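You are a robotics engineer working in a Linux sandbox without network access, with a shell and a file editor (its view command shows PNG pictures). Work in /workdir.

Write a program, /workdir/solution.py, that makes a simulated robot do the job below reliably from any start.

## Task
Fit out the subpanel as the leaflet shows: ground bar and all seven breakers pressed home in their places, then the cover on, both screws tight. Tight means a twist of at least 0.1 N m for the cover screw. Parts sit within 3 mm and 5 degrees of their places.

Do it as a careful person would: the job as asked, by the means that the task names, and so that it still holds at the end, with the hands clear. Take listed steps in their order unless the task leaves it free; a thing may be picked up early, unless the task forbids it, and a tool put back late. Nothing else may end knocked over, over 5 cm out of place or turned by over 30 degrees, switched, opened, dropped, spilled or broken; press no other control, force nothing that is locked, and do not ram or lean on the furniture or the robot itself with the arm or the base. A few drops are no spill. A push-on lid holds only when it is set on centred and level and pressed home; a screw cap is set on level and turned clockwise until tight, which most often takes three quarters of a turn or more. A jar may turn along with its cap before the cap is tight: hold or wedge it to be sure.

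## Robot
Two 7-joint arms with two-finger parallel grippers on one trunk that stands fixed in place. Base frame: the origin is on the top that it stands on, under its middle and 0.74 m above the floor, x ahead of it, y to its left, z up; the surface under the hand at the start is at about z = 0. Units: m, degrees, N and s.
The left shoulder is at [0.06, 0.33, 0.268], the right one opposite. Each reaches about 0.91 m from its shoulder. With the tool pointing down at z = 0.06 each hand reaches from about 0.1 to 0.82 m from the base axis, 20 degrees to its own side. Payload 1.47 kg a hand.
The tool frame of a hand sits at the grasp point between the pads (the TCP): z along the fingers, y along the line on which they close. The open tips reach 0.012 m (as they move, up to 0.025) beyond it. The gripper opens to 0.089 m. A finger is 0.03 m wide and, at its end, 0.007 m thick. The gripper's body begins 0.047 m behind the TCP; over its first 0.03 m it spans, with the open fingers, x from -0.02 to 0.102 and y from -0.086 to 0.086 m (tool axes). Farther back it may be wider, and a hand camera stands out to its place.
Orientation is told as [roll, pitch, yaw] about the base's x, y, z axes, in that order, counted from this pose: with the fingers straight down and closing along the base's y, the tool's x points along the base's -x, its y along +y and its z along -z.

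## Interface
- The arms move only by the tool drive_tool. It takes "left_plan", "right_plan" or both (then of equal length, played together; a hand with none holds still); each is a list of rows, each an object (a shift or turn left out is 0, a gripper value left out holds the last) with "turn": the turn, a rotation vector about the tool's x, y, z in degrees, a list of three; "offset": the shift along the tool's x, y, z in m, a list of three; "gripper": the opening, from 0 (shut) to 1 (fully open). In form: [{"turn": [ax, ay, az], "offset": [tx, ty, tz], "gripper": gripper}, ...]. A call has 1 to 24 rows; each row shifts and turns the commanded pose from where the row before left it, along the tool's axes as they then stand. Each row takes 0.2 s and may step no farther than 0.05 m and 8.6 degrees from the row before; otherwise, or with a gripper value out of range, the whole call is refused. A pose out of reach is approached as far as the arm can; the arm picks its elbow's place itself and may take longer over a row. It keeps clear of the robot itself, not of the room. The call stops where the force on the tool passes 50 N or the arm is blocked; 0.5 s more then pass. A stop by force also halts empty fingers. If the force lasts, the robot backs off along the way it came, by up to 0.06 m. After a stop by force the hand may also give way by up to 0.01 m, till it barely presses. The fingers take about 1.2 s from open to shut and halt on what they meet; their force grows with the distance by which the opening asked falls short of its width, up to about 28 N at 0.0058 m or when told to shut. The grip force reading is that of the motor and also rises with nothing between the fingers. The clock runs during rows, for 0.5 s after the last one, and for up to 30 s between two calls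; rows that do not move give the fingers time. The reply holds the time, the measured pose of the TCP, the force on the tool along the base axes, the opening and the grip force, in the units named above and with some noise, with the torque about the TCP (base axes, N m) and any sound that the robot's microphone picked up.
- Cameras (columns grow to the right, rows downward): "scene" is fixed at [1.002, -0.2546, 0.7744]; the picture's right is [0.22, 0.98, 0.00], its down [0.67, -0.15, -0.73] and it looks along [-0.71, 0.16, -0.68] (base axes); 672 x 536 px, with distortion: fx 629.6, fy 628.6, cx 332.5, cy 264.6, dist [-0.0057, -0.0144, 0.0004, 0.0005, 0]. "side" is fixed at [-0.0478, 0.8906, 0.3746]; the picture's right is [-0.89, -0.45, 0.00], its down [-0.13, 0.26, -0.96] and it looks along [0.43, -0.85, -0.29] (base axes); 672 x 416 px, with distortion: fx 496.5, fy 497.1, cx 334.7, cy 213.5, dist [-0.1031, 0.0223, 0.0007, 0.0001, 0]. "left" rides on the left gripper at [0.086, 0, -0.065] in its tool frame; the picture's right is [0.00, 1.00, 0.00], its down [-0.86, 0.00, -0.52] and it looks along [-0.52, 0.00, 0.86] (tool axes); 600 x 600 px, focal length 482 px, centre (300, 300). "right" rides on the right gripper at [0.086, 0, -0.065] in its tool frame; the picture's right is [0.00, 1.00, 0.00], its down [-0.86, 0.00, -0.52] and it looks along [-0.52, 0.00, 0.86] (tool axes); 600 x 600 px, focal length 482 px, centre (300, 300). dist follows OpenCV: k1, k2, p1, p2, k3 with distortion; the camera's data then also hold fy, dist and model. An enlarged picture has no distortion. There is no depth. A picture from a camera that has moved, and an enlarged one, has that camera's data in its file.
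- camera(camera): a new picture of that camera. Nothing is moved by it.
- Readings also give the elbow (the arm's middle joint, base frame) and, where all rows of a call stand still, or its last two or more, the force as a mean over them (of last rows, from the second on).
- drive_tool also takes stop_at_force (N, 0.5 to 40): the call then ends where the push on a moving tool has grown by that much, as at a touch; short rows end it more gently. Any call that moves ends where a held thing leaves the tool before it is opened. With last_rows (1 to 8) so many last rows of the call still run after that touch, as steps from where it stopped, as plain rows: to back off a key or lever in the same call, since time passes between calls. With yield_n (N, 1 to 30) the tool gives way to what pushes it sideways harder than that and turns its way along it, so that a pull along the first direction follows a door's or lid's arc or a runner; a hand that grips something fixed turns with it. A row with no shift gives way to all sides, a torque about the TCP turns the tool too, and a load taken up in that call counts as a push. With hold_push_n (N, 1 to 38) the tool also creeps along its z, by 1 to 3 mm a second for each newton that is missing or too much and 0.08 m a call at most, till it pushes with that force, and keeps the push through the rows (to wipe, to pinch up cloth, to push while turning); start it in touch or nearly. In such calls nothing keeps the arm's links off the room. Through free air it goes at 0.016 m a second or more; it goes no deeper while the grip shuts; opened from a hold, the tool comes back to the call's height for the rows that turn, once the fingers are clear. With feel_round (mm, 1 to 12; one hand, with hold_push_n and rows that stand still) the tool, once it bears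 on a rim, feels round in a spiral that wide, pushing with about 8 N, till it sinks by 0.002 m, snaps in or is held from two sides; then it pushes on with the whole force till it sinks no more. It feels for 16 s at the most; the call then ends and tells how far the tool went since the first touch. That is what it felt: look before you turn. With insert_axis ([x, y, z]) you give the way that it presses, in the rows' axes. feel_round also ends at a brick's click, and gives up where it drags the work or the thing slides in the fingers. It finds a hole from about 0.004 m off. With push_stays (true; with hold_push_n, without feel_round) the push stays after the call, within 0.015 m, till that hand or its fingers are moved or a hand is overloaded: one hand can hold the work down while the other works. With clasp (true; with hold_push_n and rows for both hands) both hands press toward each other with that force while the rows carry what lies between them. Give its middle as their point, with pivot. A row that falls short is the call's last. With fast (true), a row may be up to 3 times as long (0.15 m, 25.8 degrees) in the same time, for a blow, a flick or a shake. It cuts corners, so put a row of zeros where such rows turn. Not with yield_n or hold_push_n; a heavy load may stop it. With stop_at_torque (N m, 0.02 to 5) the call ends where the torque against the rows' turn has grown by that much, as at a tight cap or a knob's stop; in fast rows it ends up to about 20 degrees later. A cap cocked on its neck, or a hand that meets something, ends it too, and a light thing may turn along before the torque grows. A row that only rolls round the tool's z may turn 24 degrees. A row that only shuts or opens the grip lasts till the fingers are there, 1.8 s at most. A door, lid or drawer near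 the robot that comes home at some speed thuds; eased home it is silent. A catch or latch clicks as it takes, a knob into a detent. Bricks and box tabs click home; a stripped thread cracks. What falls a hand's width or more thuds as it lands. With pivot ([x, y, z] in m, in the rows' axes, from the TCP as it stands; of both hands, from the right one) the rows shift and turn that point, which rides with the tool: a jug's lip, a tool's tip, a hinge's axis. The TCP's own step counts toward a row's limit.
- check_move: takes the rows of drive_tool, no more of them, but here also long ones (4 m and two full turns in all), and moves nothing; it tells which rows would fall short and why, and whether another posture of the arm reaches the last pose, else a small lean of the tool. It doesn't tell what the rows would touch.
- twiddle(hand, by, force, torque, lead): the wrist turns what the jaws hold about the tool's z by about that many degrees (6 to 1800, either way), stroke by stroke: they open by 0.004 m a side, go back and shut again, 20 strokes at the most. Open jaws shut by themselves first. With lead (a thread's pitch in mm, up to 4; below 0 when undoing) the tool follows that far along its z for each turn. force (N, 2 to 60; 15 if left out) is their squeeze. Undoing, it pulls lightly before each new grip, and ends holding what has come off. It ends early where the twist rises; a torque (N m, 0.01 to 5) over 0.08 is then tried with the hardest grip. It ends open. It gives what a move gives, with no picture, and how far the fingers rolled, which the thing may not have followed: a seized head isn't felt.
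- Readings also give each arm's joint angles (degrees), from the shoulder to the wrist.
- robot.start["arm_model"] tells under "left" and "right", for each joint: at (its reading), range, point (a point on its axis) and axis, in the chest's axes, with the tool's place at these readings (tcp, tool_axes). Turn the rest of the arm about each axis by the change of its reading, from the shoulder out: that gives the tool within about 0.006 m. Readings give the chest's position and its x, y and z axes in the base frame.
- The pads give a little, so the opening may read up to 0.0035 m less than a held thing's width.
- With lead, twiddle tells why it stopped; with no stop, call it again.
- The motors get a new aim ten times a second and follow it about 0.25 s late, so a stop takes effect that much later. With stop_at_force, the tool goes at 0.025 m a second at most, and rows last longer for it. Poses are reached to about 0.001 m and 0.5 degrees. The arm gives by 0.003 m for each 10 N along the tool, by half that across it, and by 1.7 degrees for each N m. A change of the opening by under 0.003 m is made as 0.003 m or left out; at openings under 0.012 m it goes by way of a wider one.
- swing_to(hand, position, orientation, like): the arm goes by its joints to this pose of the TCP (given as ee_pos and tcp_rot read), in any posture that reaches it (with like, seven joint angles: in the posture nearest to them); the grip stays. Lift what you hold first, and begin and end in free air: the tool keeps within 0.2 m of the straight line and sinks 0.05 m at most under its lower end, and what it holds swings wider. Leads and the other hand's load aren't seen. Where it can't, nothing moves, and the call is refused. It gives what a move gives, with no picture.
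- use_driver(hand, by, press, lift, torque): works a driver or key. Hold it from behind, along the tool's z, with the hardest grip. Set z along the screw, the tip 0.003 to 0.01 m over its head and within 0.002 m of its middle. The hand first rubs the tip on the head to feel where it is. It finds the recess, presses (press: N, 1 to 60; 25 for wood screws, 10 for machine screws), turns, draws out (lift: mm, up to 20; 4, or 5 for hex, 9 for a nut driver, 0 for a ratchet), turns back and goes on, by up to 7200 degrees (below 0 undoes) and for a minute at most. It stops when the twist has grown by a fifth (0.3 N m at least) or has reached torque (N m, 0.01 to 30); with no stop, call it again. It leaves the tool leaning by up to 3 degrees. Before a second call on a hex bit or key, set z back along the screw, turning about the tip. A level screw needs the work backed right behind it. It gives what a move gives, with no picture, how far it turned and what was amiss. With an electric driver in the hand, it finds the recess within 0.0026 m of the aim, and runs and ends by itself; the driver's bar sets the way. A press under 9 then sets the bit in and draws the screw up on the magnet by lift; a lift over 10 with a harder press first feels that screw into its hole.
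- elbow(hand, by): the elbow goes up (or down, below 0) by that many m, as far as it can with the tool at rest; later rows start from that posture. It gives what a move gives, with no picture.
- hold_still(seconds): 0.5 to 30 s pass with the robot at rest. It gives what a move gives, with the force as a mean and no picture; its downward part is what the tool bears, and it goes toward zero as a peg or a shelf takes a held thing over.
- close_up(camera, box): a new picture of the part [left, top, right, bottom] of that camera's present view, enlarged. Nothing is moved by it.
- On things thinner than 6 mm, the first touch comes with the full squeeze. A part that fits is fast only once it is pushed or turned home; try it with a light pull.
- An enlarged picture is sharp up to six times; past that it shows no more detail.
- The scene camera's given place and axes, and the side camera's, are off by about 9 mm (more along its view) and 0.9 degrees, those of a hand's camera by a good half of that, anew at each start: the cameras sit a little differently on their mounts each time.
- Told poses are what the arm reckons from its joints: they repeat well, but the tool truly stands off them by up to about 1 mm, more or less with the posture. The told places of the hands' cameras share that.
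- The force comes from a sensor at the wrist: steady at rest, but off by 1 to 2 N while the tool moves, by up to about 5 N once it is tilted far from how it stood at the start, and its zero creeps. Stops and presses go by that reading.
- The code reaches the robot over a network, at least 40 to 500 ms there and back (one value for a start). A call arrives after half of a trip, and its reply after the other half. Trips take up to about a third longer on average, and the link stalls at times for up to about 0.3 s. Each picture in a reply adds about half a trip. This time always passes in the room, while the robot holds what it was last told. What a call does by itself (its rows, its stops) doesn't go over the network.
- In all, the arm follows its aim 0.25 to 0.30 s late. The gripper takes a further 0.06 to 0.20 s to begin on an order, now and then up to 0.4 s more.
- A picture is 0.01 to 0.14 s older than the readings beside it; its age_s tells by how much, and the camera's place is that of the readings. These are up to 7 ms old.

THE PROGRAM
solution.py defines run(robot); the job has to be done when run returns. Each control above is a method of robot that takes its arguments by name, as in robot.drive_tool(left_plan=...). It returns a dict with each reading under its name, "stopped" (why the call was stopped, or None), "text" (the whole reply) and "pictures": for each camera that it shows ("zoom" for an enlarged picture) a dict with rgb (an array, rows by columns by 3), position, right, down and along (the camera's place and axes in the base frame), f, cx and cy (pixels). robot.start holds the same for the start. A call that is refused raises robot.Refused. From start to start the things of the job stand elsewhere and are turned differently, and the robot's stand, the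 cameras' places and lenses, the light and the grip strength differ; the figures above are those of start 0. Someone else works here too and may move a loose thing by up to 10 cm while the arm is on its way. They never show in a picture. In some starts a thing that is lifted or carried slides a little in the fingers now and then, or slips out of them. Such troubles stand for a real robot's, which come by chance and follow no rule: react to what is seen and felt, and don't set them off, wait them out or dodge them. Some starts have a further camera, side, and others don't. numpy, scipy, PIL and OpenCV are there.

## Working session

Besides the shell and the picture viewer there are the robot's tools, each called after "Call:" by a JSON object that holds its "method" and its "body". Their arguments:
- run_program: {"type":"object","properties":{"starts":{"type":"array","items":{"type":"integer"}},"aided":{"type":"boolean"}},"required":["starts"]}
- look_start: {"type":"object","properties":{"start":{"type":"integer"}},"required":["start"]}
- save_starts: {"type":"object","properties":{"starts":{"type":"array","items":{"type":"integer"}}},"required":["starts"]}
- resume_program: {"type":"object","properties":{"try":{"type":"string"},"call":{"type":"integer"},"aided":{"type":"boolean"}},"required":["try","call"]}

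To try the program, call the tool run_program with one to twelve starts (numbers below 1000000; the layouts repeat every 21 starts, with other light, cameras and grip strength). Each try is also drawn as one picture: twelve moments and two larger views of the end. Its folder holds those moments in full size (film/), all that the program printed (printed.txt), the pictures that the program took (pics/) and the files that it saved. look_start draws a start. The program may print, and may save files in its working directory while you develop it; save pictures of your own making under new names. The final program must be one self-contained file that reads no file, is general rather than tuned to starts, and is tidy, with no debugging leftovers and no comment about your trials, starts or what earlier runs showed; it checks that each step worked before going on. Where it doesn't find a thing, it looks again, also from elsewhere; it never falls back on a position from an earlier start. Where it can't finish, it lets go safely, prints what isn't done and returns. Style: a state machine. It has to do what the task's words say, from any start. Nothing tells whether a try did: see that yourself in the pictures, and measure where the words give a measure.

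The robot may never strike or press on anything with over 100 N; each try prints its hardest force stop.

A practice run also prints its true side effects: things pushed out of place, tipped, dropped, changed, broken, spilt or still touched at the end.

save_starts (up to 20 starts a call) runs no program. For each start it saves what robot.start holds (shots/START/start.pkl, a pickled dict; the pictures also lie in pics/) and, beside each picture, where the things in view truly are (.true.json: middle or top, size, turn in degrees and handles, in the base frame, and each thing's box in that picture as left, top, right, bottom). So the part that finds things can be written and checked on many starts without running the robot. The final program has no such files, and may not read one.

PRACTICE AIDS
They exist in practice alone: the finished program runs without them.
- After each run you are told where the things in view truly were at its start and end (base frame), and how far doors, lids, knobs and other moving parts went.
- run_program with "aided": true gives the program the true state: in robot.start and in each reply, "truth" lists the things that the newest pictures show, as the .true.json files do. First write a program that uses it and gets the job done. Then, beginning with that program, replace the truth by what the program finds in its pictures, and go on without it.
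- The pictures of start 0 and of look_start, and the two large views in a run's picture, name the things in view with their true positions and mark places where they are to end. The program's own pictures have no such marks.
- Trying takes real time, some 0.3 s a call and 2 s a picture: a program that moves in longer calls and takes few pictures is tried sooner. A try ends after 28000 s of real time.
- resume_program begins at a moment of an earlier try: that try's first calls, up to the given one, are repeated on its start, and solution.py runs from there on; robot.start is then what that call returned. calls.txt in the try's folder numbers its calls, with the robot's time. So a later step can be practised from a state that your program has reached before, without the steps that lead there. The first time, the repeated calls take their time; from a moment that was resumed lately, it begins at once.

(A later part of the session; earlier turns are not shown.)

```bash
cd /workdir/dev; cat src/55_mover.py src/56_worker.py src/58_plans.py
```

```text
# ------------------------------------------------------------------------------------------------
# Free postures, and ways between them
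# ------------------------------------------------------------------------------------------------

MARGIN = 0.03       # the gap kept from everything on the way


class Mover(Hand):
    """A hand that plans its own way past what stands on the bench and past its partner."""

    def __init__(self, link, name):
        super().__init__(link, name)
        self.world = self.partner = None
        self.load = self.grasp = None
        self.dice = np.random.default_rng(0)

    def links(self, q):
        centres, radius = self.arm.layout(q[None])[1][0], self.arm.ball_radius
        return np.eye(4), np.stack([centres - 0.9 * radius[:, None], centres + 0.9 * radius[:, None]], 1)

    def body(self, q=None):
        tool = self.tool if q is None else self.arm.layout(q[None])[0][0]
        held = [(tool @ inverse(self.grasp.G), self.load.shape.boxes)] if self.load else []
        return [self.links(self.q if q is None else q), (tool, hand_boxes(self.opening)), *held]

    def in_view(self):
        return [self.links(self.q), *self.partner.body()[:2]]

    def room(self, *more, floor=0.04, without=None):
        """What this arm keeps clear of. Small things may lie anywhere on the bench, hence the floor."""
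        shoulder = shift(*self.partner.arm.shoulder[:2]), SHOULDER
        return Solids([*self.world.obstacles(without), shoulder, slab(floor), *more])

    def arm_gap(self, q, room):
        """For each posture, how near the arm's links come to the room or to its own hand."""
        T, balls = self.arm.layout(q)
        radius = self.arm.ball_radius
        upper = np.einsum("nki,nij->nkj", balls[:, :6] - T[:, None, :3, 3], T[:, :3, :3])
        own = Solids([(np.eye(4), hand_boxes(OPEN)[:-1])]).gap_to_points(upper) - radius[:6] + 0.02
        return np.hstack([room.gap_to_points(balls[:, 3:]) - radius[3:], own]).min(1)

    def hand_gap(self, T, room, opening=None):
        """For each pose of the tool, how near the hand and its load come to the room."""
        gaps = [room.gap_to_boxes(T, hand_boxes(self.opening if opening is None else opening))]
        if self.load:
            gaps.append(room.gap_to_boxes(T @ inverse(self.grasp.G), self.load.shape.boxes))
        return np.hstack(gaps).min(1)

    def clearance(self, q, room):
        return np.minimum(self.arm_gap(q, room), self.hand_gap(self.arm.layout(q)[0], room))

    def postures(self, targets, room, then=None):
        """For each target the easiest posture with the arm clear, and its cost (infinite if there is none).

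        With `then`, the arm also has to get from there to these poses.
        """
        swivels = (0, 0.7, -0.7, 1.4, -1.4)
        q = np.vstack([self.arm.seeds(np.asarray(targets), swivel) for swivel in swivels])
        cost, first = np.zeros(len(q)), None
        for goals in (targets,) if then is None else (targets, then):
            q, reached = self.arm.solve(np.tile(goals, (len(swivels), 1, 1)), q)
            gaps = self.arm_gap(q, room)
            strain = self.arm.strain(q) + 30 * np.maximum(MARGIN - gaps, 0)
            cost = np.maximum(cost, np.where(reached & (gaps > 0.008), strain, np.inf))
            first = q if first is None else first
        cost = (cost + 0.08 * np.linalg.norm(first - self.q, axis=1)).reshape(len(swivels), -1)
        best = cost.argmin(0), np.arange(len(targets))
        return first.reshape(len(swivels), -1, 7)[best], cost[best]

    def route(self, goal, room, shunned):
        """Postures to swing through: the shortest chain of free legs that does not set out for a `shunned` one."""
        ends = np.array([self.q, goal])
        tools = self.arm.layout(ends)[0]
        end_gaps = self.clearance(ends, room)

        def free(a, b):
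            q = np.linspace(a, b, int(np.abs(a - b).max() / 0.05) + 3)
            away = np.linalg.norm(self.arm.layout(q)[0][:, None, :3, 3] - tools[:, :3, 3], axis=2)
            needed = np.minimum(end_gaps - 0.3 * np.abs(end_gaps) - 0.002 + 0.2 * away, MARGIN).min(1)
            return (self.clearance(q, room) >= needed).all()

        if not shunned and free(*ends):
            return [goal]
        drawn_back = [move for T in tools for back in (0.06, 0.15) for move in (T @ shift(z=-back), raised(T, back))]
        stops = self.arm.solve(np.array(drawn_back), np.repeat(ends, 4, axis=0))[0]
        blends = ends[0] + self.dice.random((80, 1)) * (ends[1] - ends[0]) + self.dice.normal(0, 0.35, (80, 7))
        stops = np.vstack([stops, np.clip(blends - (0, 0.4, 0, 0, 0, 0, 0), *(self.arm.limits.T * 0.95))])
        usable = self.arm.strain(stops) < max(self.arm.strain(ends).max() + 1, 5)
        nodes = np.vstack([ends, stops[usable & (self.clearance(stops, room) > min(end_gaps.min(), MARGIN))]])
        length = np.linalg.norm(nodes[:, None] - nodes, axis=2) + 0.5
        for stop in shunned:
            length[0, np.abs(nodes - stop).max(1) < 0.5 * np.abs(ends[0] - stop).max()] = 0
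        checked = set()
        while len(checked) < 250:
            before = dijkstra(length, indices=0, return_predecessors=True)[1]
            if before[1] < 0:
                break
            chain = [1]
            while chain[0] != 0:
                chain.insert(0, before[chain[0]])
            for leg in zip(chain, chain[1:]):
                if leg not in checked:
                    checked.add(leg)
                    if not free(*nodes[list(leg)]):
                        length[leg] = 0
                        break
            else:
                return list(nodes[chain[1:]])
        return None

    def pieces(self, start, end):
        """The stops that cut a leg into pieces that swing_to takes as straight enough."""
        path = np.linspace(start, end, 13)
        points = self.arm.layout(path)[0][:, :3, 3]
        bow = np.linalg.norm(points - np.linspace(points[0], points[-1], 13), axis=1).max()
        if bow > 0.15 or min(points[0, 2], points[-1, 2]) - points[:, 2].min() > 0.035:
            return self.pieces(start, path[6]) + self.pieces(path[6], end)
        return [end]

    def follow(self, leg):
        """Swing along one leg. False if the arm has taken up another posture on the way."""
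        for stop in self.pieces(self.q, leg):
            self.swing(stop)
            if np.abs(self.q - stop).max() > 0.7:
                return False
        return True

    def travel(self, goal, meeting=False):
        """Go to a posture. Unless the hands are to meet, the partner makes way if it has to."""
        target, shunned = self.arm.layout(goal[None])[0][0], []
        crowded = self.clearance(goal[None], Solids(self.partner.body()))[0] < MARGIN
        for _ in range(5):
            if crowded and not meeting:
                self.partner.park()
            chain = self.route(goal, self.room(*self.partner.body()), shunned)
            crowded = not chain
            for leg in chain or ():
                try:
                    if not self.follow(leg):
                        break
                except Refusal:
                    crowded, shunned = True, shunned + [leg]
                    break
            if distance(self.tool, target) < 5 * MM and angle_between(self.tool, target) < 3:
                return
        raise Refusal(f"the {self.name} arm finds no free way")

    def park(self):
        side = np.sign(self.arm.shoulder[1])
        place = shift(0.3, side * 0.55, 0.36) @ turn("z", 180 + side * 40) @ DOWN
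        if distance(self.tool, place) > 0.02:
            self.travel(self.postures([place], Solids())[0][0], meeting=True)

    def viewpoint(self, target, away, slants=(0, 15, -15, 31, 45), yaws=range(0, 360, 30), wanted=None):
        """The cost of the best posture from which the camera looks at the target, and that posture.

        A slant is the camera's angle from the vertical; the first one listed is preferred. The
        more of the `wanted` points are in view, the better.
        """
        choices = list(itertools.product(yaws, slants))
        cameras = np.array([shift(*target) @ turn("z", yaw) @ turn("y", CAMERA_LEAN - slant) @ DOWN
                            @ pose(CAMERA_MOUNT[:3, :3]) @ shift(z=-away) for yaw, slant in choices])
        tools, room = cameras @ inverse(CAMERA_MOUNT), self.room()
        q, cost = self.postures(tools, room)
        cost[self.hand_gap(tools, room, OPEN) < MARGIN / 2] = np.inf
        wanted = target + 0.03 * (CORNERS[::2] - (0.5, 0.5, 0)) if wanted is None else wanted
        for k in np.flatnonzero(np.isfinite(cost)):
            local = apply(inverse(cameras[k]), wanted)
            blockers = Solids(self.world.blockers() + [self.links(q[k]), (tools[k], finger_boxes(OPEN)[:6])])
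            seen = (np.abs(local[:, :2]).max(1) < 0.58 * local[:, 2]) & ~blockers.hide(wanted, cameras[k, :3, 3])
            cost[k] += 6 * (1 - seen.mean()) + ((choices[k][1] - slants[0]) / 22) ** 2
        return cost.min(), q[cost.argmin()]


# ------------------------------------------------------------------------------------------------
# Handling things
# ------------------------------------------------------------------------------------------------

SLIDES = [np.eye(4), shift(z=5 * MM), shift(x=5 * MM), shift(x=-5 * MM), shift(z=-5 * MM), shift(z=10 * MM),
          turn("y", 10), turn("y", -10)]


class Worker(Mover):
    """A hand that closes in on things, holds them and lets them go."""

    def __init__(self, link, name):
        super().__init__(link, name)
        self.way_out = None     # the pose to which it draws back from close quarters
        self.holding_at = 0.0

    @property
    def held(self):
        """The pose of the load."""
        return self.tool @ inverse(self.grasp.G)

    def look_at(self, thing):
        """A picture of the thing, enlarged if the thing is small."""
        return self.look(thing.middle, 0.09) if thing.kind == "screw" else self.look()

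    def reach(self, target, within, **options):
        """Move straight, and once more if the arm's friction has left it short. Gives the reason of a stop."""
        stopped = self.line(target, **options)
        if not stopped and distance(self.tool, target) > within:
            stopped = self.line(target, **options)
        return stopped

    def move(self, target, within=3 * MM, **options):
        stopped = self.reach(target, within, **options)
        if stopped or distance(self.tool, target) > 5 * MM:
            raise Setback(f"the {self.name} hand was stopped: {stopped or 'it is out of reach'}")

    def adjust(self, target, within=0.4 * MM):
        """A small move that should touch nothing."""
        if distance(self.tool, target) > 0.035 or angle_between(self.tool, target) > 20:
            raise Setback(f"the {self.name} hand is too far from where it should be")
        self.move(target, within, stop_at_force=12.0)

    def steady(self, target, points, within):
        """The joints come to rest a little off. Move again until these points of the load are over their places."""
        points = apply(inverse(self.grasp.G), points)
        for _ in range(20):
            if np.abs(apply(self.tool, points) - apply(target, points))[:, :2].max() < within:
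                break
            self.line(shift(*self.dice.normal(0, 0.2 * MM, 3)) @ target, stop_at_force=12.0)

    def feel(self, target, force=4.0, step=4 * MM):
        """Go gently towards the target until something is touched. Gives the way that is left."""
        self.reach(target, 0.6 * MM, step=step, stop_at_force=force)
        return distance(self.tool, target)

    def close_in(self, start, target):
        """Go from the start of a straight approach to its end, and remember the way out."""
        self.way_out = self.tool
        self.adjust(start, 2 * MM)
        self.way_out = start
        if self.feel(target) > 2 * MM:
            raise Setback(f"something is in the way of the {self.name} hand")

    def back_out(self):
        way_out, self.way_out = self.way_out, None
        if way_out is not None:
            self.move(way_out)

    def close_on(self, thing, grasp):
        """Close with full force, but no farther: if the thing slips, the fingers should not catch it by a corner."""
        self.grip(grasp.width - grasp.slack - 3.5 * MM)
        if abs(self.opening - grasp.width) > grasp.slack:
            closed_to = self.opening
            self.grip(grasp.opening)
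            raise Setback(f"the {self.name} hand has missed the {thing.name} and closed to {closed_to / MM:.0f} mm")
        self.load, self.grasp, self.holding_at = thing, grasp, self.opening

    def still_holds(self):
        return self.opening > max(self.holding_at - 4 * MM, 2 * MM)

    def let_go(self):
        """Open and draw back. Gives the thing that was held."""
        thing, grasp = self.load, self.grasp
        thing.T = self.held
        self.load = self.grasp = None
        self.grip(grasp.opening)
        self.back_out()
        return thing

    def locate_load(self, shot):
        """The load's pose by a picture. It is sought farther off only if it is not where it should be."""
        thing, shape = self.load, self.load.shape
        if not self.still_holds():
            raise Setback(f"the {thing.name} has left the {self.name} hand")
        if thing.kind == "screw":       # too little of it shows, unless this hand has it by the head
            return held_screw(shot, self.held) if shot.hand is self and 8 * MM < self.opening < 13 * MM else self.held
        pads, others = self.tool @ shift(z=tip_reach(self.opening) - 5 * MM), [self.world.panel.solid]
        thing.T, share = fit(shape, self.held, [shot], spread(1, 1, 1, 0.6, 1.5, 0.6), pads, NEAR, others)
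        needed = max(share + 0.12, 0.55)
        for slide in SLIDES if share < 0.75 else ():
            start = pads @ slide @ inverse(pads) @ self.held
            T, found = fit(shape, start, [shot], spread(3, 1, 3, 0.6, 5, 0.6), pads, WIDE, others)
            if found > needed:
                thing.T, share, needed = T, found, found + 0.03
        if share < 0.35:
            thing.T = self.held
        elif share > 0.6:
            thing.settle([shot], others)
        return thing.T

    def measure_grasp(self, viewer=None):
        """See, by its own camera or by the viewer's, how the load sits between the fingers. Gives the picture."""
        self.load.T = self.held
        shot = (viewer or self).look_at(self.load)
        self.grasp = self.grasp._replace(G=inverse(self.locate_load(shot)) @ self.tool)
        return shot

    def press(self, until):
        """Push along the tool, harder if need be, until that many snaps have been heard. Then ease off."""
        for force in (30.0, 38.0, 38.0):
            self.drive([{}] * 8, hold_push_n=force)
            if self.link.snaps >= until:
                break
        self.drive([{}] * 6, hold_push_n=2.0)


# ------------------------------------------------------------------------------------------------
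# Choosing how to pick a thing up, and where the hands meet to pass it on
# ------------------------------------------------------------------------------------------------

HOVER = 0.06        # how far from a grasp the hand stops for its last look
APPROACH = 0.085    # and how far above a seat


class Plan(NamedTuple):
    cost: float
    hand: Mover
    grasp: Grasp
    posture: np.ndarray
    seat: np.ndarray = None


def cheapest(plans, what):
    best = min(plans, key=lambda plan: plan.cost, default=None)
    if best is None or not np.isfinite(best.cost):
        raise Setback(f"there is no way to {what}")
    return best


def ways_to_seat(hand, step, grasps):
    """Plans that bring a part, held in one of these grasps, to its seat."""
    options = [(grasp, step.seat @ step.entry @ turn("z", yaw)) for grasp in grasps for yaw in step.yaws]
    targets, room = np.array([hand.world.panel.T @ seat @ grasp.G for grasp, seat in options]), hand.room(floor=0)
    postures, strains = hand.postures(raised(targets, APPROACH), room, targets)
    gaps = Solids([hand.world.panel.solid]).gap_to_boxes(targets, hand_boxes(grasps[0].width))[:, 2:].min(1)
    return [Plan(grasp.cost + strain, hand, grasp, q, seat)
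            for (grasp, seat), strain, q, gap in zip(options, strains, postures, gaps) if np.isfinite(strain) and gap > 0]


class Handling:
    """For one step: the grasps in which each hand can fit the part, and those from which it can take one."""

    def __init__(self, step, hands, fitters):
        self.holds, self.finals, self.vices = HOLDS[step.kind], {}, {}
        for hand in hands:
            plans = ways_to_seat(hand, step, self.holds.final) if hand in fitters else []
            best = {id(plan.grasp): plan for plan in sorted(plans, key=lambda plan: -plan.cost)}.values()
            self.finals[hand] = [plan.grasp._replace(cost=plan.cost) for plan in best]
            self.vices[hand] = [grasp for grasp in self.holds.others if beside(grasp, self.finals[hand])]

    def onward(self, hand, grasp):
        """The grasps that the partner may take next, and the handovers that are then still to come."""
        finals = beside(grasp, self.finals[hand.partner])
        if finals:
            return finals, 0
        fitter = hand if self.finals[hand] else hand.partner
        return beside(grasp, self.vices[fitter]), 1 if fitter is hand else 2

    def effort(self, hand, grasp):
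        """The cost of all that lies between this grasp and the seat."""
        for final in self.finals[hand]:
            if final.G is grasp.G:
                return final.cost
        grasps, more = self.onward(hand, grasp)
        return grasp.cost + (1.3 * (1 + more) + min(grasp.cost for grasp in grasps) + 0.5 * more if grasps else 8)


def above(T, height):
    """The tool's pose lifted as steeply as it can be with the fingers sliding along what they hold."""
    way = np.array((0, 0, 1)) - T[2, 1] * T[:3, 1]
    return shift(*height * way / np.linalg.norm(way)) @ T


def ways_to_pick(hand, thing, grasps, clutter, handling):
    """Plans for the best of these grasps that the hand can lower onto the thing."""
    room, litter, own = hand.room(floor=-0.05, without=thing), Solids([(np.eye(4), clutter)]), Solids([thing.solid])
    options = []
    for grasp in grasps:
        T = thing.T @ grasp.G
        lean = tilt_of(T @ DOWN)
        if lean > 50 or apply(T, corners_of(finger_boxes(grasp.width)[:4]))[..., 2].min() < 0.6 * MM:
            continue
        way_in = np.array([above(T, height) for height in (1.2 * MM, 0.01, HOVER / 2, HOVER)])
        for narrow in (0.007, 0.0):
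            tried = grasp._replace(play=grasp.play - narrow)
            boxes = hand_boxes(tried.opening)
            gap = room.gap_to_boxes(way_in, boxes, 0.008).min()
            if gap < 1.5 * MM or own.gap_to_boxes(way_in, boxes, 1 * MM).min() < 0:
                break
            tight = 250 * (narrow + 0.008 - gap) + 5 * (litter.gap_to_boxes(T[None], boxes).min() < 1.5 * MM)
            options.append((lean / 20 + tight, tried))
    options = sorted(options, key=lambda option: option[0] + option[1].cost)[:150]
    if not options:
        return []
    targets = np.array([thing.T @ grasp.G for _, grasp in options])
    postures, strains = hand.postures([above(T, HOVER) for T in targets], hand.room(floor=0), targets)
    return [Plan(cost + strain + handling.effort(hand, grasp), hand, grasp, q)
            for (cost, grasp), strain, q in zip(options, strains, postures) if np.isfinite(strain)]


def plan_meeting(giver, taker, grasps):
    """The giver's posture and the taker's plan for passing the load on with one of these grasps."""
    world, dice, count = giver.world, giver.dice, 30000
    giver_room, taker_room = giver.room(), taker.room()
    choice = dice.integers(len(grasps), size=count)
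    places = np.tile(np.eye(4), (count, 1, 1))
    places[:, :3, :3] = Rotation.random(count, dice).as_matrix()
    places[:, :3, 3] = dice.uniform((0.2, -0.3, 0.12), (0.45, 0.3, 0.3), (count, 3))
    gives, takes = places @ giver.grasp.G, places @ np.array([grasp.G for grasp in grasps])[choice]

    # Should the load slip, it had better fall a short way, and onto the bench beside the panel.
    aside = np.abs(apply(inverse(world.panel.T), places[:, :3, 3])[:, 1])
    cost = np.array([grasp.cost for grasp in grasps])[choice] + 5 * places[:, 2, 3] + 2 * ((aside < 0.19) | (aside > 0.42))
    rough = cost.copy()
    for hand, T in ((giver, gives), (taker, takes)):
        wrist = T[:, :3, 3] - 0.25 * T[:, :3, 2]
        rough += 8 * np.linalg.norm(wrist - (0.33, 0.75 * hand.arm.shoulder[1], 0.36), axis=1)
    keep = np.argsort(rough)[:1000]
    gaps = np.minimum(giver.hand_gap(gives[keep], giver_room), taker.hand_gap(takes[keep], taker_room, OPEN))
    keep = keep[gaps > MARGIN / 2][:120]
    gives, takes, back = gives[keep], takes[keep], shift(z=-HOVER)
    giving, giver_strain = giver.postures(gives, giver_room, gives @ back)
    taking, taker_strain = taker.postures(takes @ back, taker_room, takes)
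    cost = cost[keep] + giver_strain + taker_strain
    for k in np.argsort(cost)[:np.isfinite(cost).sum()]:
        closed_in = taker.arm.solve(takes[k:k + 1], taking[k:k + 1])[0]
        if min(taker.arm_gap(closed_in, Solids(giver.body(giving[k])))[0],
               giver.arm_gap(giving[k:k + 1], Solids(taker.body(closed_in[0])))[0]) > MARGIN / 2:
            return giving[k], Plan(cost[k], taker, grasps[choice[keep[k]]], taking[k])
    raise Setback("the hands find no place to meet")


def places_to_set_down(hand):
    """Poses of the tool, with postures above them, that lay the load down in the open; the best first."""
    world, shape, G = hand.world, hand.load.shape, hand.grasp.G
    upright = (turn("z", 180) @ DOWN @ inverse(G))
    upright = shift(*-apply(upright, shape.middle)) @ upright
    upright = raised(upright, -min(apply(upright, corners_of(shape.boxes))[..., 2].min(),
                                   apply(upright @ G, corners_of(finger_boxes(hand.opening)))[..., 2].min()))
    lies = [T for T in (shape.resting(up) for up in shape.ups) if tilt_of(T @ G @ DOWN) < 55]
    lying = min(lies, key=lambda T: tilt_of(T @ G @ DOWN), default=upright)
    low, high = world.work_area()
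    spots = np.mgrid[0.2:0.56:0.03, low[1] + 0.1:high[1] - 0.1:0.03, 0.03:0.04].reshape(3, -1).T
    room = hand.room(floor=-0.2)
    cost = 4 * np.linalg.norm(spots - hand.tool[:3, 3], axis=1) + 60 * np.maximum(0.09 + shape.radius - room.gap_to_points(spots), 0)
    places = []
    while len(places) < 6 and np.isfinite(cost.min()):
        spot = spots[cost.argmin()]
        cost[np.linalg.norm(spots - spot, axis=1) < 0.05] = np.inf
        targets = np.array([shift(*spot[:2]) @ turn("z", yaw) @ lying @ G for yaw in range(0, 360, 30)])
        postures, strains = hand.postures(raised(targets, HOVER + 0.02), room, targets)
        strains[hand.hand_gap(targets, room, hand.grasp.opening) < 0.01] = np.inf
        if np.isfinite(strains.min()):
            places.append((targets[strains.argmin()], postures[strains.argmin()]))
    return places
```

```bash
cd /workdir/dev; cat src/43_hunt.py src/59_survey.py src/41_thing.py; cat trace.py lg.sh build.sh
```

```text
# ------------------------------------------------------------------------------------------------
# Finding a thing that may lie in any way, from several sides
# ------------------------------------------------------------------------------------------------

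def box_skin(box, spacing, tone, weight=1.0):
    """Rows of [point, normal times area, tone] spread over the faces of a box."""
    size = box[1] - box[0]
    counts = np.ceil(size / (spacing * MM)).astype(int)
    rows = []
    for axis, side in itertools.product(range(3), (0, 1)):
        shares = [[side] if k == axis else (np.arange(count) + 0.5) / count for k, count in enumerate(counts)]
        points = box[0] + np.array(list(itertools.product(*shares))) * size
        facing = np.eye(3)[axis] * (2 * side - 1) * weight * size.prod() / size[axis] / len(points)
        rows.append(np.c_[points, np.tile(np.r_[facing, tone], (len(points), 1))])
    return np.vstack(rows)


def rod_skin(radius, low, high, rings):
    """The same for an upright cylinder (mm)."""
    rows = []
    for angle, ring in itertools.product(np.arange(8) * np.pi / 4, np.arange(rings) + 0.5):
        outward = np.array((np.cos(angle + ring), np.sin(angle + ring), 0))
        area = np.pi * radius / 4 * (high - low) / rings
        rows.append(np.r_[radius * outward + (0, 0, low + ring / rings * (high - low)), area * MM * outward, 0])
        rows += [np.r_[0.8 * radius * outward + (0, 0, z), 0, 0, way * np.pi * radius ** 2 / 8 * MM, 0]
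                 for z, way in ((low, -1), (high, 1)) if ring < 1]
    return np.array(rows) * MM


def skin_of(kind):
    """Points on a thing's surface. Tone 0 is that of its most telling colour."""
    boxes = SHAPES[kind].boxes
    if kind in BREAKERS:
        return np.vstack([box_skin(boxes[0], 15, 1, 0.35), box_skin(boxes[1], 8, 0), box_skin(boxes[2], 10, 1)])
    if kind == "screw":
        return np.vstack([rod_skin(2.7, 0, 20, 8), rod_skin(5.4, 20, 23.8, 2)])
    if kind == "bar":
        return box_skin(boxes[0], 6, 0)
    return np.vstack([box_skin(box, 30, 0) for box in boxes[:-1]] + [box_skin(boxes[-1], 10, 1, 3)])


def tones_of(kind, shot, per_mm):
    """For each pixel and tone, from -1 to 1: does the picture show it?"""
    if kind in BREAKERS:
        return breaker_evidence(shot, kind)[..., ::-1]
    dark = ramp(shot.inky - np.percentile(shot.inky[::4, ::4], 25) - 1.2, 0.35)
    grey = np.minimum(ramp(shot.cool - np.percentile(shot.cool[::4, ::4], 15) - 0.2, 0.12), -dark)

    def standing_out(measure, within):
        return measure - np.maximum(blurred(measure, within * per_mm), -0.5) - 0.5

    if kind == "bar":
        grey = standing_out(grey, 14)
    elif kind == "screw":       # on the grey cover, only its glints give it away
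        glints = blurred(np.abs(blurred(shot.bright, 0.3 * per_mm) - blurred(shot.bright, 1.2 * per_mm)), per_mm)
        on_grey = blurred(grey, 8 * per_mm) > 0.2
        grey = np.where(on_grey, standing_out(ramp(glints - 0.025, 0.015), 5), standing_out(grey, 5))
    return np.dstack([grey, dark])


def directions(count):
    """Unit vectors spread evenly over the sphere."""
    z, angle = np.linspace(-1, 1, count + 2)[1:-1], np.arange(count) * np.pi * (3 - 5 ** 0.5)
    return np.c_[np.sqrt(1 - z ** 2) * np.cos(angle), np.sqrt(1 - z ** 2) * np.sin(angle), z]


SIGHTS = directions(400)


@functools.cache
def probes_of(kind):
    """A thing's skin, and for each of the SIGHTS the share of each of its points and the edge marks in view."""
    shape, skin = SHAPES[kind], skin_of(kind)
    own, areas, marks = Solids([(np.eye(4), shape.boxes)]), [], []
    for sight in SIGHTS:
        areas.append(np.maximum(skin[:, 3:6] @ sight, 0) * ~own.hide(skin[:, :3], sight))
        shown = shape.marks_from(shape.middle + 0.3 * sight)
        shown = shown[~own.hide(shown[:, :3], sight), :6]
        marks.append(shown[np.linspace(0, len(shown) - 1, 90).astype(int)])
    areas = np.array(areas) / np.sum(areas, axis=1).mean()
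    return np.float32(skin[areas.any(0)]), np.float32(areas[:, areas.any(0)]), np.float32(marks)


class Witness:
    """A picture, made ready to rate many poses of one kind of thing at once."""

    def __init__(self, kind, shot, place, *known):
        self.kind, self.shot, self.camera = kind, shot, shot.camera
        self.per_mm = shot.focal * MM / np.linalg.norm(place - self.camera[:3, 3])
        rays = shot.rays(np.dstack(np.meshgrid(*((np.arange(150) + 0.5) * size / 150 for size in shot.size))))
        depth = np.min([np.full((150, 150), 9), *(solids.first_hit(self.camera[:3, 3], rays) for solids in known)], axis=0)
        self.depth = cv2.resize(np.float32(depth), tuple(shot.size.tolist()), interpolation=cv2.INTER_NEAREST)
        self.tones = np.ascontiguousarray(tones_of(kind, shot, self.per_mm), np.float32)
        level = blurred(shot.level, max(0.3 * self.per_mm, 0.5))
        across, down = np.gradient(level, axis=1), np.gradient(level, axis=0)
        strength = (across ** 2 + down ** 2).sum(-1, keepdims=True) + 3 * (0.025 / max(self.per_mm / 2, 1)) ** 2
        self.edges = np.dstack([(across ** 2 - down ** 2).sum(-1), 2 * (across * down).sum(-1)]) / strength
        self.focus(1.0)

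    def focus(self, blur):
        """Blur the picture's measures by this many mm."""
        self.soft_tones = blurred(self.tones, 0.5 * blur * self.per_mm)
        edges = blurred(self.edges, 0.5 * blur * self.per_mm) * np.sqrt(max(blur, 1))
        self.soft_edges = np.dstack([edges, np.ones_like(edges[..., 0])]).astype(np.float32)

    def lookup(self, image, local):
        """The image at points given in the camera's frame; zero where something known hides them."""
        pixels = local[..., :2] / np.maximum(local[..., 2:], 0.01) * self.shot.focal + self.shot.centre
        seen = self.shot.inside(pixels) & (sample(self.depth, pixels) > local[..., 2] - 4 * MM)
        return sample(image, pixels) * seen[..., None]

    def rate(self, poses):
        """For each pose: how well the colours bear it out, how well the edges do, and how much of it is in view."""
        skin, areas, marks = probes_of(self.kind)
        T = np.float32(inverse(self.camera) @ poses)
        turned, moved = T[:, :3, :3].transpose(0, 2, 1), T[:, None, :3, 3]
        sight = ((-(turned @ T[:, :3, 3:])[..., 0] - SHAPES[self.kind].middle) @ SIGHTS.T).argmax(1)
        tones = self.lookup(self.soft_tones, skin[:, :3] @ turned + moved)
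        colours = np.where(skin[:, 6] == 0, tones[..., 0], tones[..., 1]) * areas[sight]
        points, along = marks[sight, :, :3] @ turned + moved, marks[sight, :, 3:] @ turned
        u, v = np.moveaxis(along[..., :2] * points[..., 2:] - points[..., :2] * along[..., 2:], -1, 0)
        edges = self.lookup(self.soft_edges, points)
        aligned = (edges[..., 0] * (v * v - u * u) - edges[..., 1] * 2 * u * v) / (u * u + v * v + 1e-4)
        return np.c_[colours.sum(1), aligned.mean(1), edges[..., 2].mean(1)]


def held_screw(shot, T):
    """The pose of a screw in the fingers. One picture doesn't tell its distance, so it is sought across the view."""
    middle = pose(shot.tool[:3, :3], apply(T, SHAPES["screw"].middle))
    witness = Witness("screw", shot, middle[:3, 3])
    witness.focus(0.4)
    across = np.cross((0, 1, 0), apply(inverse(middle), shot.camera[:3, 3]))
    across /= np.linalg.norm(across)
    slides, sides, tilts = np.mgrid[-7:7.1:0.2, -1:1.1:0.25, -12:13:4].reshape(3, -1)
    steps = np.tile(np.eye(4), (len(slides), 1, 1))
    steps[:, :3, :3] = Rotation.from_rotvec(np.outer(tilts, (0, 1, 0)), degrees=True).as_matrix()
    steps[:, :3, 3] = (np.outer(slides, across) + np.outer(sides, (0, 1, 0))) * MM
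    poses = middle @ steps @ inverse(middle) @ T
    scores = witness.rate(poses)[:, 1] - 0.004 * np.abs(slides) - 0.01 * np.abs(tilts)
    return poses[scores.argmax()] if scores.max() > 0.42 else T


def screw_height(shots, panels, seat):
    """How far a screw stands above its seat, or None if the hole is empty. Each picture has its own pose of the panel."""
    steps, total = np.mgrid[-1:1.1:0.25, -1:1.1:0.25, -0.5:11:0.5].reshape(3, -1).T, 0
    for shot, panel in zip(shots, panels):
        poses = np.tile(panel[0] @ seat, (len(steps), 1, 1))
        witness = Witness("screw", shot, poses[0, :3, 3] + (0, 0, 0.025), Solids([panel]), shot.robot)
        witness.focus(0.4)
        poses[:, :3, 3] += steps * MM
        total += witness.rate(poses)
    scores = total[:, 1] / np.maximum(total[:, 2], 0.3) - 0.03 * np.hypot(*steps[:, :2].T)
    return steps[scores.argmax(), 2] * MM if scores.max() > 0.38 else None


LEAST_RATING = {"screw": (0.3, 0.36), "bar": (-0.3, 0.55), "cover": (0.0, 0.5)}        # of colours and of edges
FLAT = np.array((1, 1, 0, 0, 0, 1))     # the steps that leave a thing lying as it does


class Hunt:
    """A random search of an area for the pose of a thing that several pictures bear out best."""

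    def __init__(self, kind, shots, area, robot, things):
        self.kind, self.shape, self.dice = kind, SHAPES[kind], np.random.default_rng(0)
        self.skin, self.area, self.shots, self.others = probes_of(kind)[0], area, shots, robot + things
        self.witnesses = [Witness(kind, shot, np.r_[area.mean(0), 0.03], Solids(self.others), shot.robot) for shot in shots]
        self.ground = TopView(area + [[-self.shape.radius], [self.shape.radius]], 1.0, 1.5 * MM)
        above = self.ground.points(*np.meshgrid(*map(np.arange, self.ground.size)))
        self.heights = np.float32(np.maximum(1 - Solids(things).first_hit(above, np.broadcast_to((0, 0, -1), above.shape)), 0))

    def level_under(self, points):
        """The height of the bench, or of what is known to stand on it."""
        return sample(self.heights, (points[..., :2] - self.ground.origin[:2]) / self.ground.cell + 0.5)

    def rate(self, poses):
        points = self.skin[:, :3] @ poses[:, :3, :3].transpose(0, 2, 1) + poses[:, None, :3, 3]
        sunk = np.clip((self.level_under(points) - points[..., 2]) / (4 * MM) - 0.5, 0, 1).mean(1)
        return np.mean([witness.rate(poses)[:, :2].sum(1) for witness in self.witnesses], axis=0) - 3 * sunk

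    def telling_points(self, poses):
        """For each pose, the way from its origin to some point of the telling colour."""
        return np.einsum("nij,nj->ni", poses[:, :3, :3], self.dice.choice(self.skin[self.skin[:, 6] == 0, :3], len(poses)))

    def anyhow(self, count=20000):
        """Poses, turned at random, that have a point of the telling colour where most pictures show that."""
        places = self.dice.uniform(np.r_[self.area[0], 0], np.r_[self.area[1], 0.05], (400, 1000, 3))
        places[..., 2] *= min(self.shape.radius / 0.03, 2.0)
        places[..., 2] += self.level_under(places)
        votes = np.mean([witness.lookup(witness.tones, apply(inverse(witness.camera), places))[..., 0]
                         for witness in self.witnesses], axis=0)
        chance = np.exp(7 * votes.ravel().astype(float))
        angles = self.dice.uniform((0, np.cos(np.radians(self.shape.steepest)), 0), (2 * np.pi, 1, 2 * np.pi), (count, 3))
        angles[:, 1] = np.arccos(angles[:, 1])
        poses = np.tile(np.eye(4), (count, 1, 1))
        poses[:, :3, :3] = Rotation.from_euler("ZYZ", angles).as_matrix()
        poses[:, :3, 3] = self.dice.choice(places.reshape(-1, 3), count, p=chance / chance.sum()) - self.telling_points(poses)
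        return poses

    def climb(self, poses, free=1):
        """Let the poses take random steps uphill, ever fewer of them on ever sharper pictures. Gives the best."""
        size = min(self.shape.radius / 0.05, 1.5)
        for count, blur, rounds in ((600, 8, 12), (250, 4, 25), (80, 2, 50), (25, 1, 80)):
            for witness in self.witnesses:
                witness.focus(blur * size)
            scores = np.concatenate([self.rate(poses[k:k + 2000]) for k in range(0, len(poses), 2000)])
            best = np.argsort(-scores)[:count]
            poses, scores, count = poses[best], scores[best], len(best)
            for _ in range(rounds):
                steps = self.dice.normal(size=(count, 6)) * self.dice.uniform(0.1, 1, (count, 1)) ** 2 * free * blur * size * MM
                pivots, tried = self.telling_points(poses), poses.copy()
                spins = Rotation.from_rotvec(3 * steps[:, 3:] / self.shape.radius).as_matrix()
                tried[:, :3, :3] = spins @ poses[:, :3, :3]
                tried[:, :3, 3] += 1.5 * steps[:, :3] + pivots - np.einsum("nij,nj->ni", spins, pivots)
                rated = self.rate(tried)
                better = rated > scores
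                poses[better], scores[better] = tried[better], rated[better]
        return self.shape.plain(poses[scores.argmax()])

    def polish(self, T, free=1):
        """The best pose near this one, or None if the pictures don't bear that out."""
        T = self.climb(np.repeat(self.shape.lookalikes(T) if free is not FLAT else [T], 20, axis=0), free)
        if self.kind != "screw":
            sigma = spread(4, 4, 4, 5, 5, 5) * np.maximum(free, 0.01)
            T = fit(self.shape, T, self.shots, sigma, radii=WIDE if self.kind == "cover" else NEAR, others=self.others)[0]
        colours, edges, views = self.support(T)
        least = LEAST_RATING.get(self.kind, (0.48, 0.5))
        return T if colours > least[0] and edges > least[1] and views > 0.4 * min(len(self.shots), 3) else None

    def support(self, T):
        """How well colours and edges bear out this pose, and in how many pictures it is in view."""
        for witness in self.witnesses:
            witness.focus(min(self.shape.radius / 0.05, 1.0))
        poses = np.array([T @ shift(z=z) for z in (0, -0.02, 0.02)])
        (colours, edges, views), *beyond = sum(witness.rate(poses) for witness in self.witnesses)
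        if self.kind == "screw":        # a piece of a screwdriver's shaft would go on at one end
            colours -= max(beyond[0][0], beyond[1][0])
        return colours / max(views, 0.1), edges / max(views, 0.1), views

    def find(self):
        """The thing, or None. If it nearly rests on something level, it is taken to do so."""
        T = self.polish(self.climb(self.anyhow()))
        if T is None:
            return None
        thing = Thing(self.kind, T)
        rest = raised(self.shape.settled(T), float(self.level_under(apply(T, self.skin[None, :, :3])).max()))
        if np.abs(apply(rest, self.skin[:, :3]) - apply(T, self.skin[:, :3])).max() < 1.9 * MM:
            thing.T = rest if self.kind == "screw" else best_fit(self.shape, self.shape.lookalikes(rest), self.shots, self.others)[0]
        thing.settle(self.shots, self.others)
        return thing


# ------------------------------------------------------------------------------------------------
# Looking round
# ------------------------------------------------------------------------------------------------

def go_and_see(hands, target, away, **options):
    """Bring the camera that gets there best to a view of the target. Gives its hand, or None."""
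< truncated lines 258-279 >
...nting else {"slants": (0, -15, 45)}
        hand = len(shots) < 3 and view_of(hands, target, away, **options)
        if hand:
            shots.append(hand.look(target, span) if span else hand.look())
            yaws = yaws[np.cos(np.radians(yaws + 90 - heading(hand.tool[:3, 1]))) < 0.3]
    return shots


class Survey:
    """Pictures of the work area, each taken where most is still unseen, beginning near `first`."""

    def __init__(self, world, hands, first=None):
        self.world, self.hands, self.shots = world, hands, []
        low, high = world.work_area()
        grid = np.mgrid[low[0]:high[0]:0.03, low[1]:high[1]:0.03].reshape(2, -1).T
        self.points = np.c_[grid, np.full(len(grid), 4 * MM)]
        self.near = np.abs(grid[:, None] - grid).max(-1) < 0.2
        self.need = np.ones(len(grid))
        if first is not None:
            self.need += 20 * (np.linalg.norm(grid - first[:2], axis=1) < 0.13)

    def extend(self):
        """Take the next picture. False once there is no more to see."""
        blockers = Solids(self.world.blockers())
        above = self.points + np.arange(0, 0.27, 0.03)[:, None, None] * (0, 0, 1)
        self.need[blockers.gap_to_points(above).min(0) < 8 * MM] = 0
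        while True:
            gain = self.near @ self.need
            if gain.max() < 6:
                return False
            group = self.near[gain.argmax()] & (self.need > 0)
            target = np.average(self.points[group], axis=0, weights=self.need[group])
            self.need[group] *= 0.4
            hand = go_and_see(self.hands, target, 0.45, wanted=self.points[group])
            if hand:
                self.shots.append(hand.look())
                self.need[self.shots[-1].sees(self.points, blockers, 25)] = 0
                return True


CALIBRATION_VIEWS = (((0, 0, 0), 0.40, 180, 0), ((0, -0.07, 0), 0.36, 200, -10), ((-0.015, 0.06, 0), 0.34, 180, 25),
                     ((0, 0, 0), 0.36, 90, -5), ((0, 0, 0), 0.34, -100, 35))       # target, distance, yaw, slant


def views_of_panel(hand):
    """Pictures of the panel from different sides, slants and distances."""
    panel, shots = hand.world.panel.T, []
    ahead = heading(panel[:3, 3] - hand.arm.shoulder)
    for target, away, yaw, slant in CALIBRATION_VIEWS:
        if go_and_see([hand], apply(panel, target), away, slants=slant + np.array([0, 12, -12, 24]),
                      yaws=ahead + yaw + np.array([0, 15, -15])):
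            shots.append(hand.look())
    return shots


BREAKERS = ("red", "yellow", "blue", "green")
NAMES = {"bar": "ground bar", **{colour: f"{colour} breaker" for colour in BREAKERS}}


class Thing:
    """Something on the bench or in a hand, at pose T."""

    def __init__(self, kind, T):
        self.kind, self.shape, self.T = kind, SHAPES[kind], T
        self.trust = 0.0        # how much the pictures so far speak for its way round

    @property
    def name(self):
        return NAMES.get(self.kind, self.kind)

    @property
    def middle(self):
        return apply(self.T, self.shape.middle)

    @property
    def solid(self):
        return self.T, self.shape.boxes

    def settle(self, shots, others):
        """Weigh what these pictures say of its way round."""
        if self.shape.twin is None:
            return
        twin, evidence = self.T @ self.shape.twin, self.shape.evidence
        trust = self.trust + sum(evidence(shot, self.T, others) - evidence(shot, twin, others) for shot in shots)
        self.T, self.trust = twin if trust < 0 else self.T, min(abs(trust), 1.0)



# ======================= dev tracing =======================
import pickle,time,os,traceback,sys,warnings
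warnings.simplefilter('ignore')
np.set_printoptions(suppress=True,linewidth=200,precision=1)
_LOG=open('log.txt','w'); _J={}; _N=[0]; _SHOTS=[]; _print=print
def pstr(T): return f"{T[:3,3]*1000} r{Rotation.from_matrix(T[:3,:3]).as_euler('xyz',degrees=True)}"
def log(*a): _print(*a,file=_LOG,flush=True)
def print(*a):
    log('>>',*a)
    if str(a[0]).startswith(('Not done','The subpanel')): _print(*a)
_call=Link.call
def call(self,control,**a):
    _N[0]+=1
    try: r=_call(self,control,**a)
    except Setback as e: log('   REFUSED',_N[0],control,{k:np.round(v,3).tolist() if k!='hand' else v for k,v in a.items() if 'plan' not in k},str(e)[:200],self.readings['left_joint angles'],self.readings['right_joint angles']); raise
    extra=[l for l in r['text'].split('\n') if l and not l.startswith(('left_','right_','chest','time_s','left joints','right joints','stops so far'))]
    if control not in('camera','close_up') and (extra or r.get('stopped')):
        h=a.get('hand') or ('left' if 'left_plan' in a else 'right')
        log(f'   [{_N[0]}]',control,h,{k:v for k,v in a.items() if 'plan' not in k and k not in('hand','position','orientation','like')},extra,'F',r.get(h+'_wrist_force'),'z',r.get(h+'_ee_pos',[0]*3)[2],'o',r.get(h+'_opening'))
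    if 'truth' in r and control=='camera': _J.setdefault('all',[]).extend(dict(t,call=_N[0]) for t in r['truth'])
    return r
Link.call=call
_look=Hand.look
def look(self,*a,**k):
    s=_look(self,*a,**k); s.no=len(_SHOTS); s.call=_N[0]
    _SHOTS.append(dict(call=_N[0],f=s.focal,cx=s.centre[0],cy=s.centre[1],tool=s.tool,opening=self.opening,robot=(s.robot.axes,s.robot.centre,s.robot.half),hand=self.name,mount=self.mount.copy(),zoom=bool(a))); return s
Hand.look=look
_fit=fit; _FITS=[]
def fit(shape,T,shots,*a,**k):
    T2,sh=_fit(shape,T,shots,*a,**k); who=sys._getframe(1).f_code.co_name
    if who=='best_fit': who=sys._getframe(2).f_code.co_name
    if who=='<listcomp>' and sys._getframe(3).f_code.co_name=='confirm': who='refresh'
    if who not in('panel_as_seen','<listcomp>','<genexpr>','calibrate','search','find_breakers'):
        kind=next((n for n,s in SHAPES.items() if s is shape),'panel+'); m=shape.middle
        log(f'   fit {who} {kind} pic{shots[0].call} share {sh:.2f} d{(apply(T2,m)-apply(T,m))*1000} a{angle_between(T,T2):.1f}')
        _FITS.append((shots[0].call,kind,T,T2,who))
    return T2,sh
_cal=calibrate
def calibrate(hand,*a,**k):
    P,sh=_cal(hand,*a,**k); log('   calib',hand.name,pstr(P),round(sh,2),pstr(inverse(CAMERA_MOUNT)@hand.mount)); return P,sh
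def _wrap(cls,name,text):
    f=getattr(cls,name)
    def g(self,*a,**k):
        r=f(self,*a,**k); log('  ',name,text(self,r,*a)); return r
    setattr(cls,name,g)
_wrap(Worker,'feel',lambda s,r,*a:f"{s.name} left {(a[0]-s.tool)[:3,3]*1000} a{angle_between(a[0],s.tool):.1f} F{s.reading('wrist_force')}")
_wrap(Hand,'line',lambda s,r,*a:f"{s.name} left {(a[0]-s.tool)[:3,3]*1000} a{angle_between(a[0],s.tool):.1f}")
_wrap(Worker,'press',lambda s,r,*a:f"{s.link.snaps} z{s.tool[2,3]*1000:.1f} F{s.reading('wrist_force')}")
_wrap(Worker,'close_on',lambda s,r,t,g:f"{s.name} {t.kind} {s.opening*1000:.1f}/{g.width*1000:.1f} at {s.tool[:3,3]*1000} lean {tilt_of(s.tool@DOWN):.0f} G {pstr(g.G)} F{s.reading('wrist_force')}")
_wrap(Worker,'locate_load',lambda s,r,*a:f"{s.name} by {a[0].hand.name} d{(apply(inverse(s.tool)@r,s.load.shape.middle)-apply(inverse(s.grasp.G),s.load.shape.middle))*1000} a{angle_between(r,s.held):.1f} trust {s.load.trust:.1f}")
_wrap(Job,'take_stock',lambda s,r,k,*a:f"{k} {[(t.middle*1000).round().tolist()+[round(float(t.trust),1)] for t in s.world.all_of(k)]}")
_wrap(Job,'height_of_screw',lambda s,r,*a:f"{r}")
def _rating(H,T): return [round(float(x),2) for x in H.support(T)]
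_climb=Hunt.climb
def climb(self,*a): self.last=_climb(self,*a); return self.last
Hunt.climb=climb
_wrap(Hunt,'polish',lambda s,r,*a:f"{s.kind} pics{[x.call for x in s.shots]} {'NONE' if r is None else 'ok'} {_rating(s,s.last if r is None else r)} at {apply(s.last,s.shape.middle)*1000} tilt {tilt_of(s.last):.0f}"+(_FITS.append((s.shots[0].call,s.kind,a[0],s.last if r is None else r,'hunt')) or ''))
_sw=Hand.swing
def swing(self,q):
    _sw(self,q)
    if np.abs(self.q-q).max()>.45: log('   swing off',self.name,np.degrees(q).round(),np.degrees(self.q-q).round())
Hand.swing=swing
_he=hole_error
def hole_error(T,s):
    r=_he(T,s); log('   hole_error',(apply(T,HOLES)-apply(s,HOLES))[:,:2].ravel()*1000); return r
def _snapshot(job):
    return dict(steps=len(job.steps),untightened=[next(i for i,t in enumerate(STEPS) if t is s) for s in job.untightened],
      panel=job.world.panel and (job.world.panel.T,job.world.panel.shape.boxes,job.world.panel.shape.marks),leaflet=job.world.leaflet and job.world.leaflet.T,
      loose=[(t.kind,t.T,t.trust,t is job.target) for t in job.world.loose],fitters=[h.name for h in job.fitters],seating=job.seating and (job.seating.hand.name,job.seating.grasp and tuple(job.seating.grasp),job.seating.posture,job.seating.seat),let_go_at=job.let_go_at,correction=job.correction,last_seen=job.last_seen,due=job.due-job.link.snaps,
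      target=job.target and (job.target.kind,job.target.T,job.target.trust),clutter=job.clutter,mistaken=job.mistaken,readings={k:v for k,v in job.hands[0].link.readings.items() if k not in('pictures','truth')},
      hands=[(h.mount,h.load and (h.load.kind,h.load.T,h.load.trust),h.grasp and tuple(h.grasp),h.holding_at,h.way_out,None) for h in job.hands])
def _restore(job,d):
    def th(k,T,tr): t=Thing(k,T); t.trust=tr; return t
    W=job.world; job.steps=STEPS[len(STEPS)-d['steps']:]; job.untightened=[STEPS[i] for i in d['untightened']]
    W.panel=Thing('panel',d['panel'][0]); W.panel.shape=Shape(d['panel'][1],[d['panel'][2]]); W.leaflet=Thing('leaflet',d['leaflet'])
    job.target=d['target'] and th(*d['target']); job.clutter=d['clutter']; job.let_go_at=d.get('let_go_at'); job.correction=d.get('correction'); job.last_seen=d.get('last_seen'); job.due=d.get('due',1)
    W.loose=[job.target if tg else th(k,T,tr) for k,T,tr,tg in d['loose']]
    job.fitters=[h for h in job.hands if h.name in d['fitters']]
    st=d.get('seating'); job.seating=st and Plan(0,next(h for h in job.hands if h.name==st[0]),st[1] and Grasp(*st[1]),st[2],st[3])
    if job.steps: job.handling=Handling(job.step,job.hands,job.fitters)
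    for h,(m,l,g,at,wo,aim) in zip(job.hands,d['hands']):
        h.mount=m; h.load=l and job.target; h.grasp=g and Grasp(*g); h.holding_at=at; h.way_out=wo
    job.resume=job.choose; job.mistaken=d.get('mistaken',[])
_SNAP={}
def _state(name):
    f=getattr(Job,name)
    def g(self):
        log(f"{name} call {_N[0]} t {self.hands[0].link.readings['time_s']:.0f} cpu {time.process_time():.0f}")
        _SNAP[_N[0]]=(name,_snapshot(self)); pickle.dump(_SNAP,open('snap.pkl','wb')); pickle.dump((_SHOTS,_FITS,_J.get('truth')),open('trace.pkl','wb'))
        if DEV.get('stop') and DEV['stop'](self,name): raise KeyboardInterrupt
        if self.setbacks>DEV.get('setbacks',99): raise KeyboardInterrupt
        return f(self)
    setattr(Job,name,g)
for _n in 'find_panel survey calibrate choose search inspect examine tick_off pick regrip set_down carry seat_breaker seat_bar press_home seat_cover seat_screw check check_screw check_cover shift_cover tighten finish recover give_up'.split()+[n for n in vars(Job) if n.startswith('state_')]:
    if hasattr(Job,_n): _state(_n)
def dropper(job,k,count=4):
    rng=np.random.default_rng(k+int(os.getcwd().split('start')[-1])); regrip=job.regrip; drops=[]
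    def state():
        if len(STEPS)-len(job.steps)<k: return regrip()
        h=job.holder; th=h.load; W=job.world; cov=W.all_of('cover'); oncover=bool(cov) and len(drops)%3==2
        base=cov[0].T if oncover else W.panel.T
        for _ in range(200):
            place=apply(base,(rng.uniform(-.06,.06),rng.uniform(-.11,.11),0))*(1,1,0)+(0,0,rng.uniform(.15,.26))
            T=turn('z',rng.uniform(0,360))@turn('y',rng.uniform(0,30 if th.kind=='cover' else 80))@turn('z',rng.uniform(0,360))@DOWN
            T=shift(*place-apply(T@inverse(h.grasp.G),th.shape.middle))@T; room=h.room(); q,c=h.postures([T],room)
            if c[0]<3 and h.hand_gap(T[None],room)[0]>.025: break
        else: raise KeyboardInterrupt
        h.travel(q[0]); h.load=h.grasp=None; h.grip(OPEN); h.rest(1.5); first=_N[0]; centre=base[:3,3]*(1,1,0)+(0,0,.02); calls=[]; seen={}
        def see(target,away,**o):
            v=go_and_see(job.fitters,target,away,**o)
            if v: calls.append(v.look().call)
        see(centre,.4)
        for y in (0,90,180,270): see(centre,.33,slants=(28,20,36),yaws=(y,y+25,y-25))
        name={'red':'red double breaker','cover':'steel cover','screw':'cover screw'}.get(th.kind,th.name)
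        far=list(calls); known=[t.middle for t in W.loose]+[d['truth'] for d in drops if d['truth'] is not None]+[apply(W.panel.T@s.seat,SHAPES[s.kind].middle) for s in STEPS[:k]]
        return_truth=[np.array(t['centre']) for t in _J.get('all',[]) if t['name']==name and t['call']>first and min([np.linalg.norm(np.array(t['centre'])-m) for m in known]+[1])>.008]
        truth=min(return_truth,key=lambda p:np.linalg.norm(p-place),default=None)
        if truth is not None:
            for y in (0,120,240): see(truth,.36 if th.kind=='cover' else .22,slants=(22,10,31,0),yaws=(y,y+30,y-30))
        drops.append(dict(kind=th.kind,place=place,truth=truth,far=far,near=calls[len(far):],oncover=oncover,snap=max(_SNAP))); log('>> drop',drops[-1]); pickle.dump(drops,open('drops.pkl','wb'))
        job.steps.pop(0); job.missed=[]; job.setbacks=0
        if len(drops)>=count or not job.steps or th.kind=='cover': raise KeyboardInterrupt
        return job.choose
    job.regrip=state
def run(robot):
    if DEV.get('resume'):
        d,c=DEV['resume']; robot.start.update({k:v for k,v in pickle.load(open(f'/workdir/runs/{d}/start.pkl','rb')).items() if k not in robot.start or k=='pictures'})
    pickle.dump(dict(robot.start),open('start.pkl','wb'))
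    job=Job(robot)
    if DEV.get('resume'):
        name,snap=pickle.load(open(f'/workdir/runs/{d}/snap.pkl','rb'))[c]; _restore(job,snap); _N[0]=c
        job.find_panel=getattr(job,DEV.get('state',name))
    if DEV.get('hook'): DEV['hook'](job)
    n=int(os.getcwd().split('start')[-1].split('_')[0])
    if n in DEV.get('drop',{}): dropper(job,DEV['drop'][n])
    try: job.run()
    except KeyboardInterrupt: _print('dev stop')
    except Exception: log(traceback.format_exc()); _print('CRASH')
    finally: pickle.dump((_SHOTS,_FITS,_J.get('truth')),open('trace.pkl','wb'))
#!/bin/bash
# lg.sh run [from-regex] : compact log
sed -n "/${2:-^choose}/,\$p" /workdir/runs/$1/log.txt | grep -v "fit locate_load\|fit refresh\|^   line\|^recover\|^choose\|^inspect" | sed 's/the commanded pose.*//; s/the force on the tool changed by as much as was asked/force/; s/drive_tool//; s/ cpu .*//' | cut -c1-190
#!/bin/bash
# build.sh            -> final file;  build.sh "dict(...)" -> traced dev file
cd /workdir/dev
cat src/*.py > ../solution.py
if [ -n "$1" ]; then echo "DEV=$1" >> ../solution.py; cat trace.py >> ../solution.py; fi
python -m pyflakes ../solution.py 2>/dev/null; python -c "import ast;ast.parse(open('/workdir/solution.py').read())"
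```

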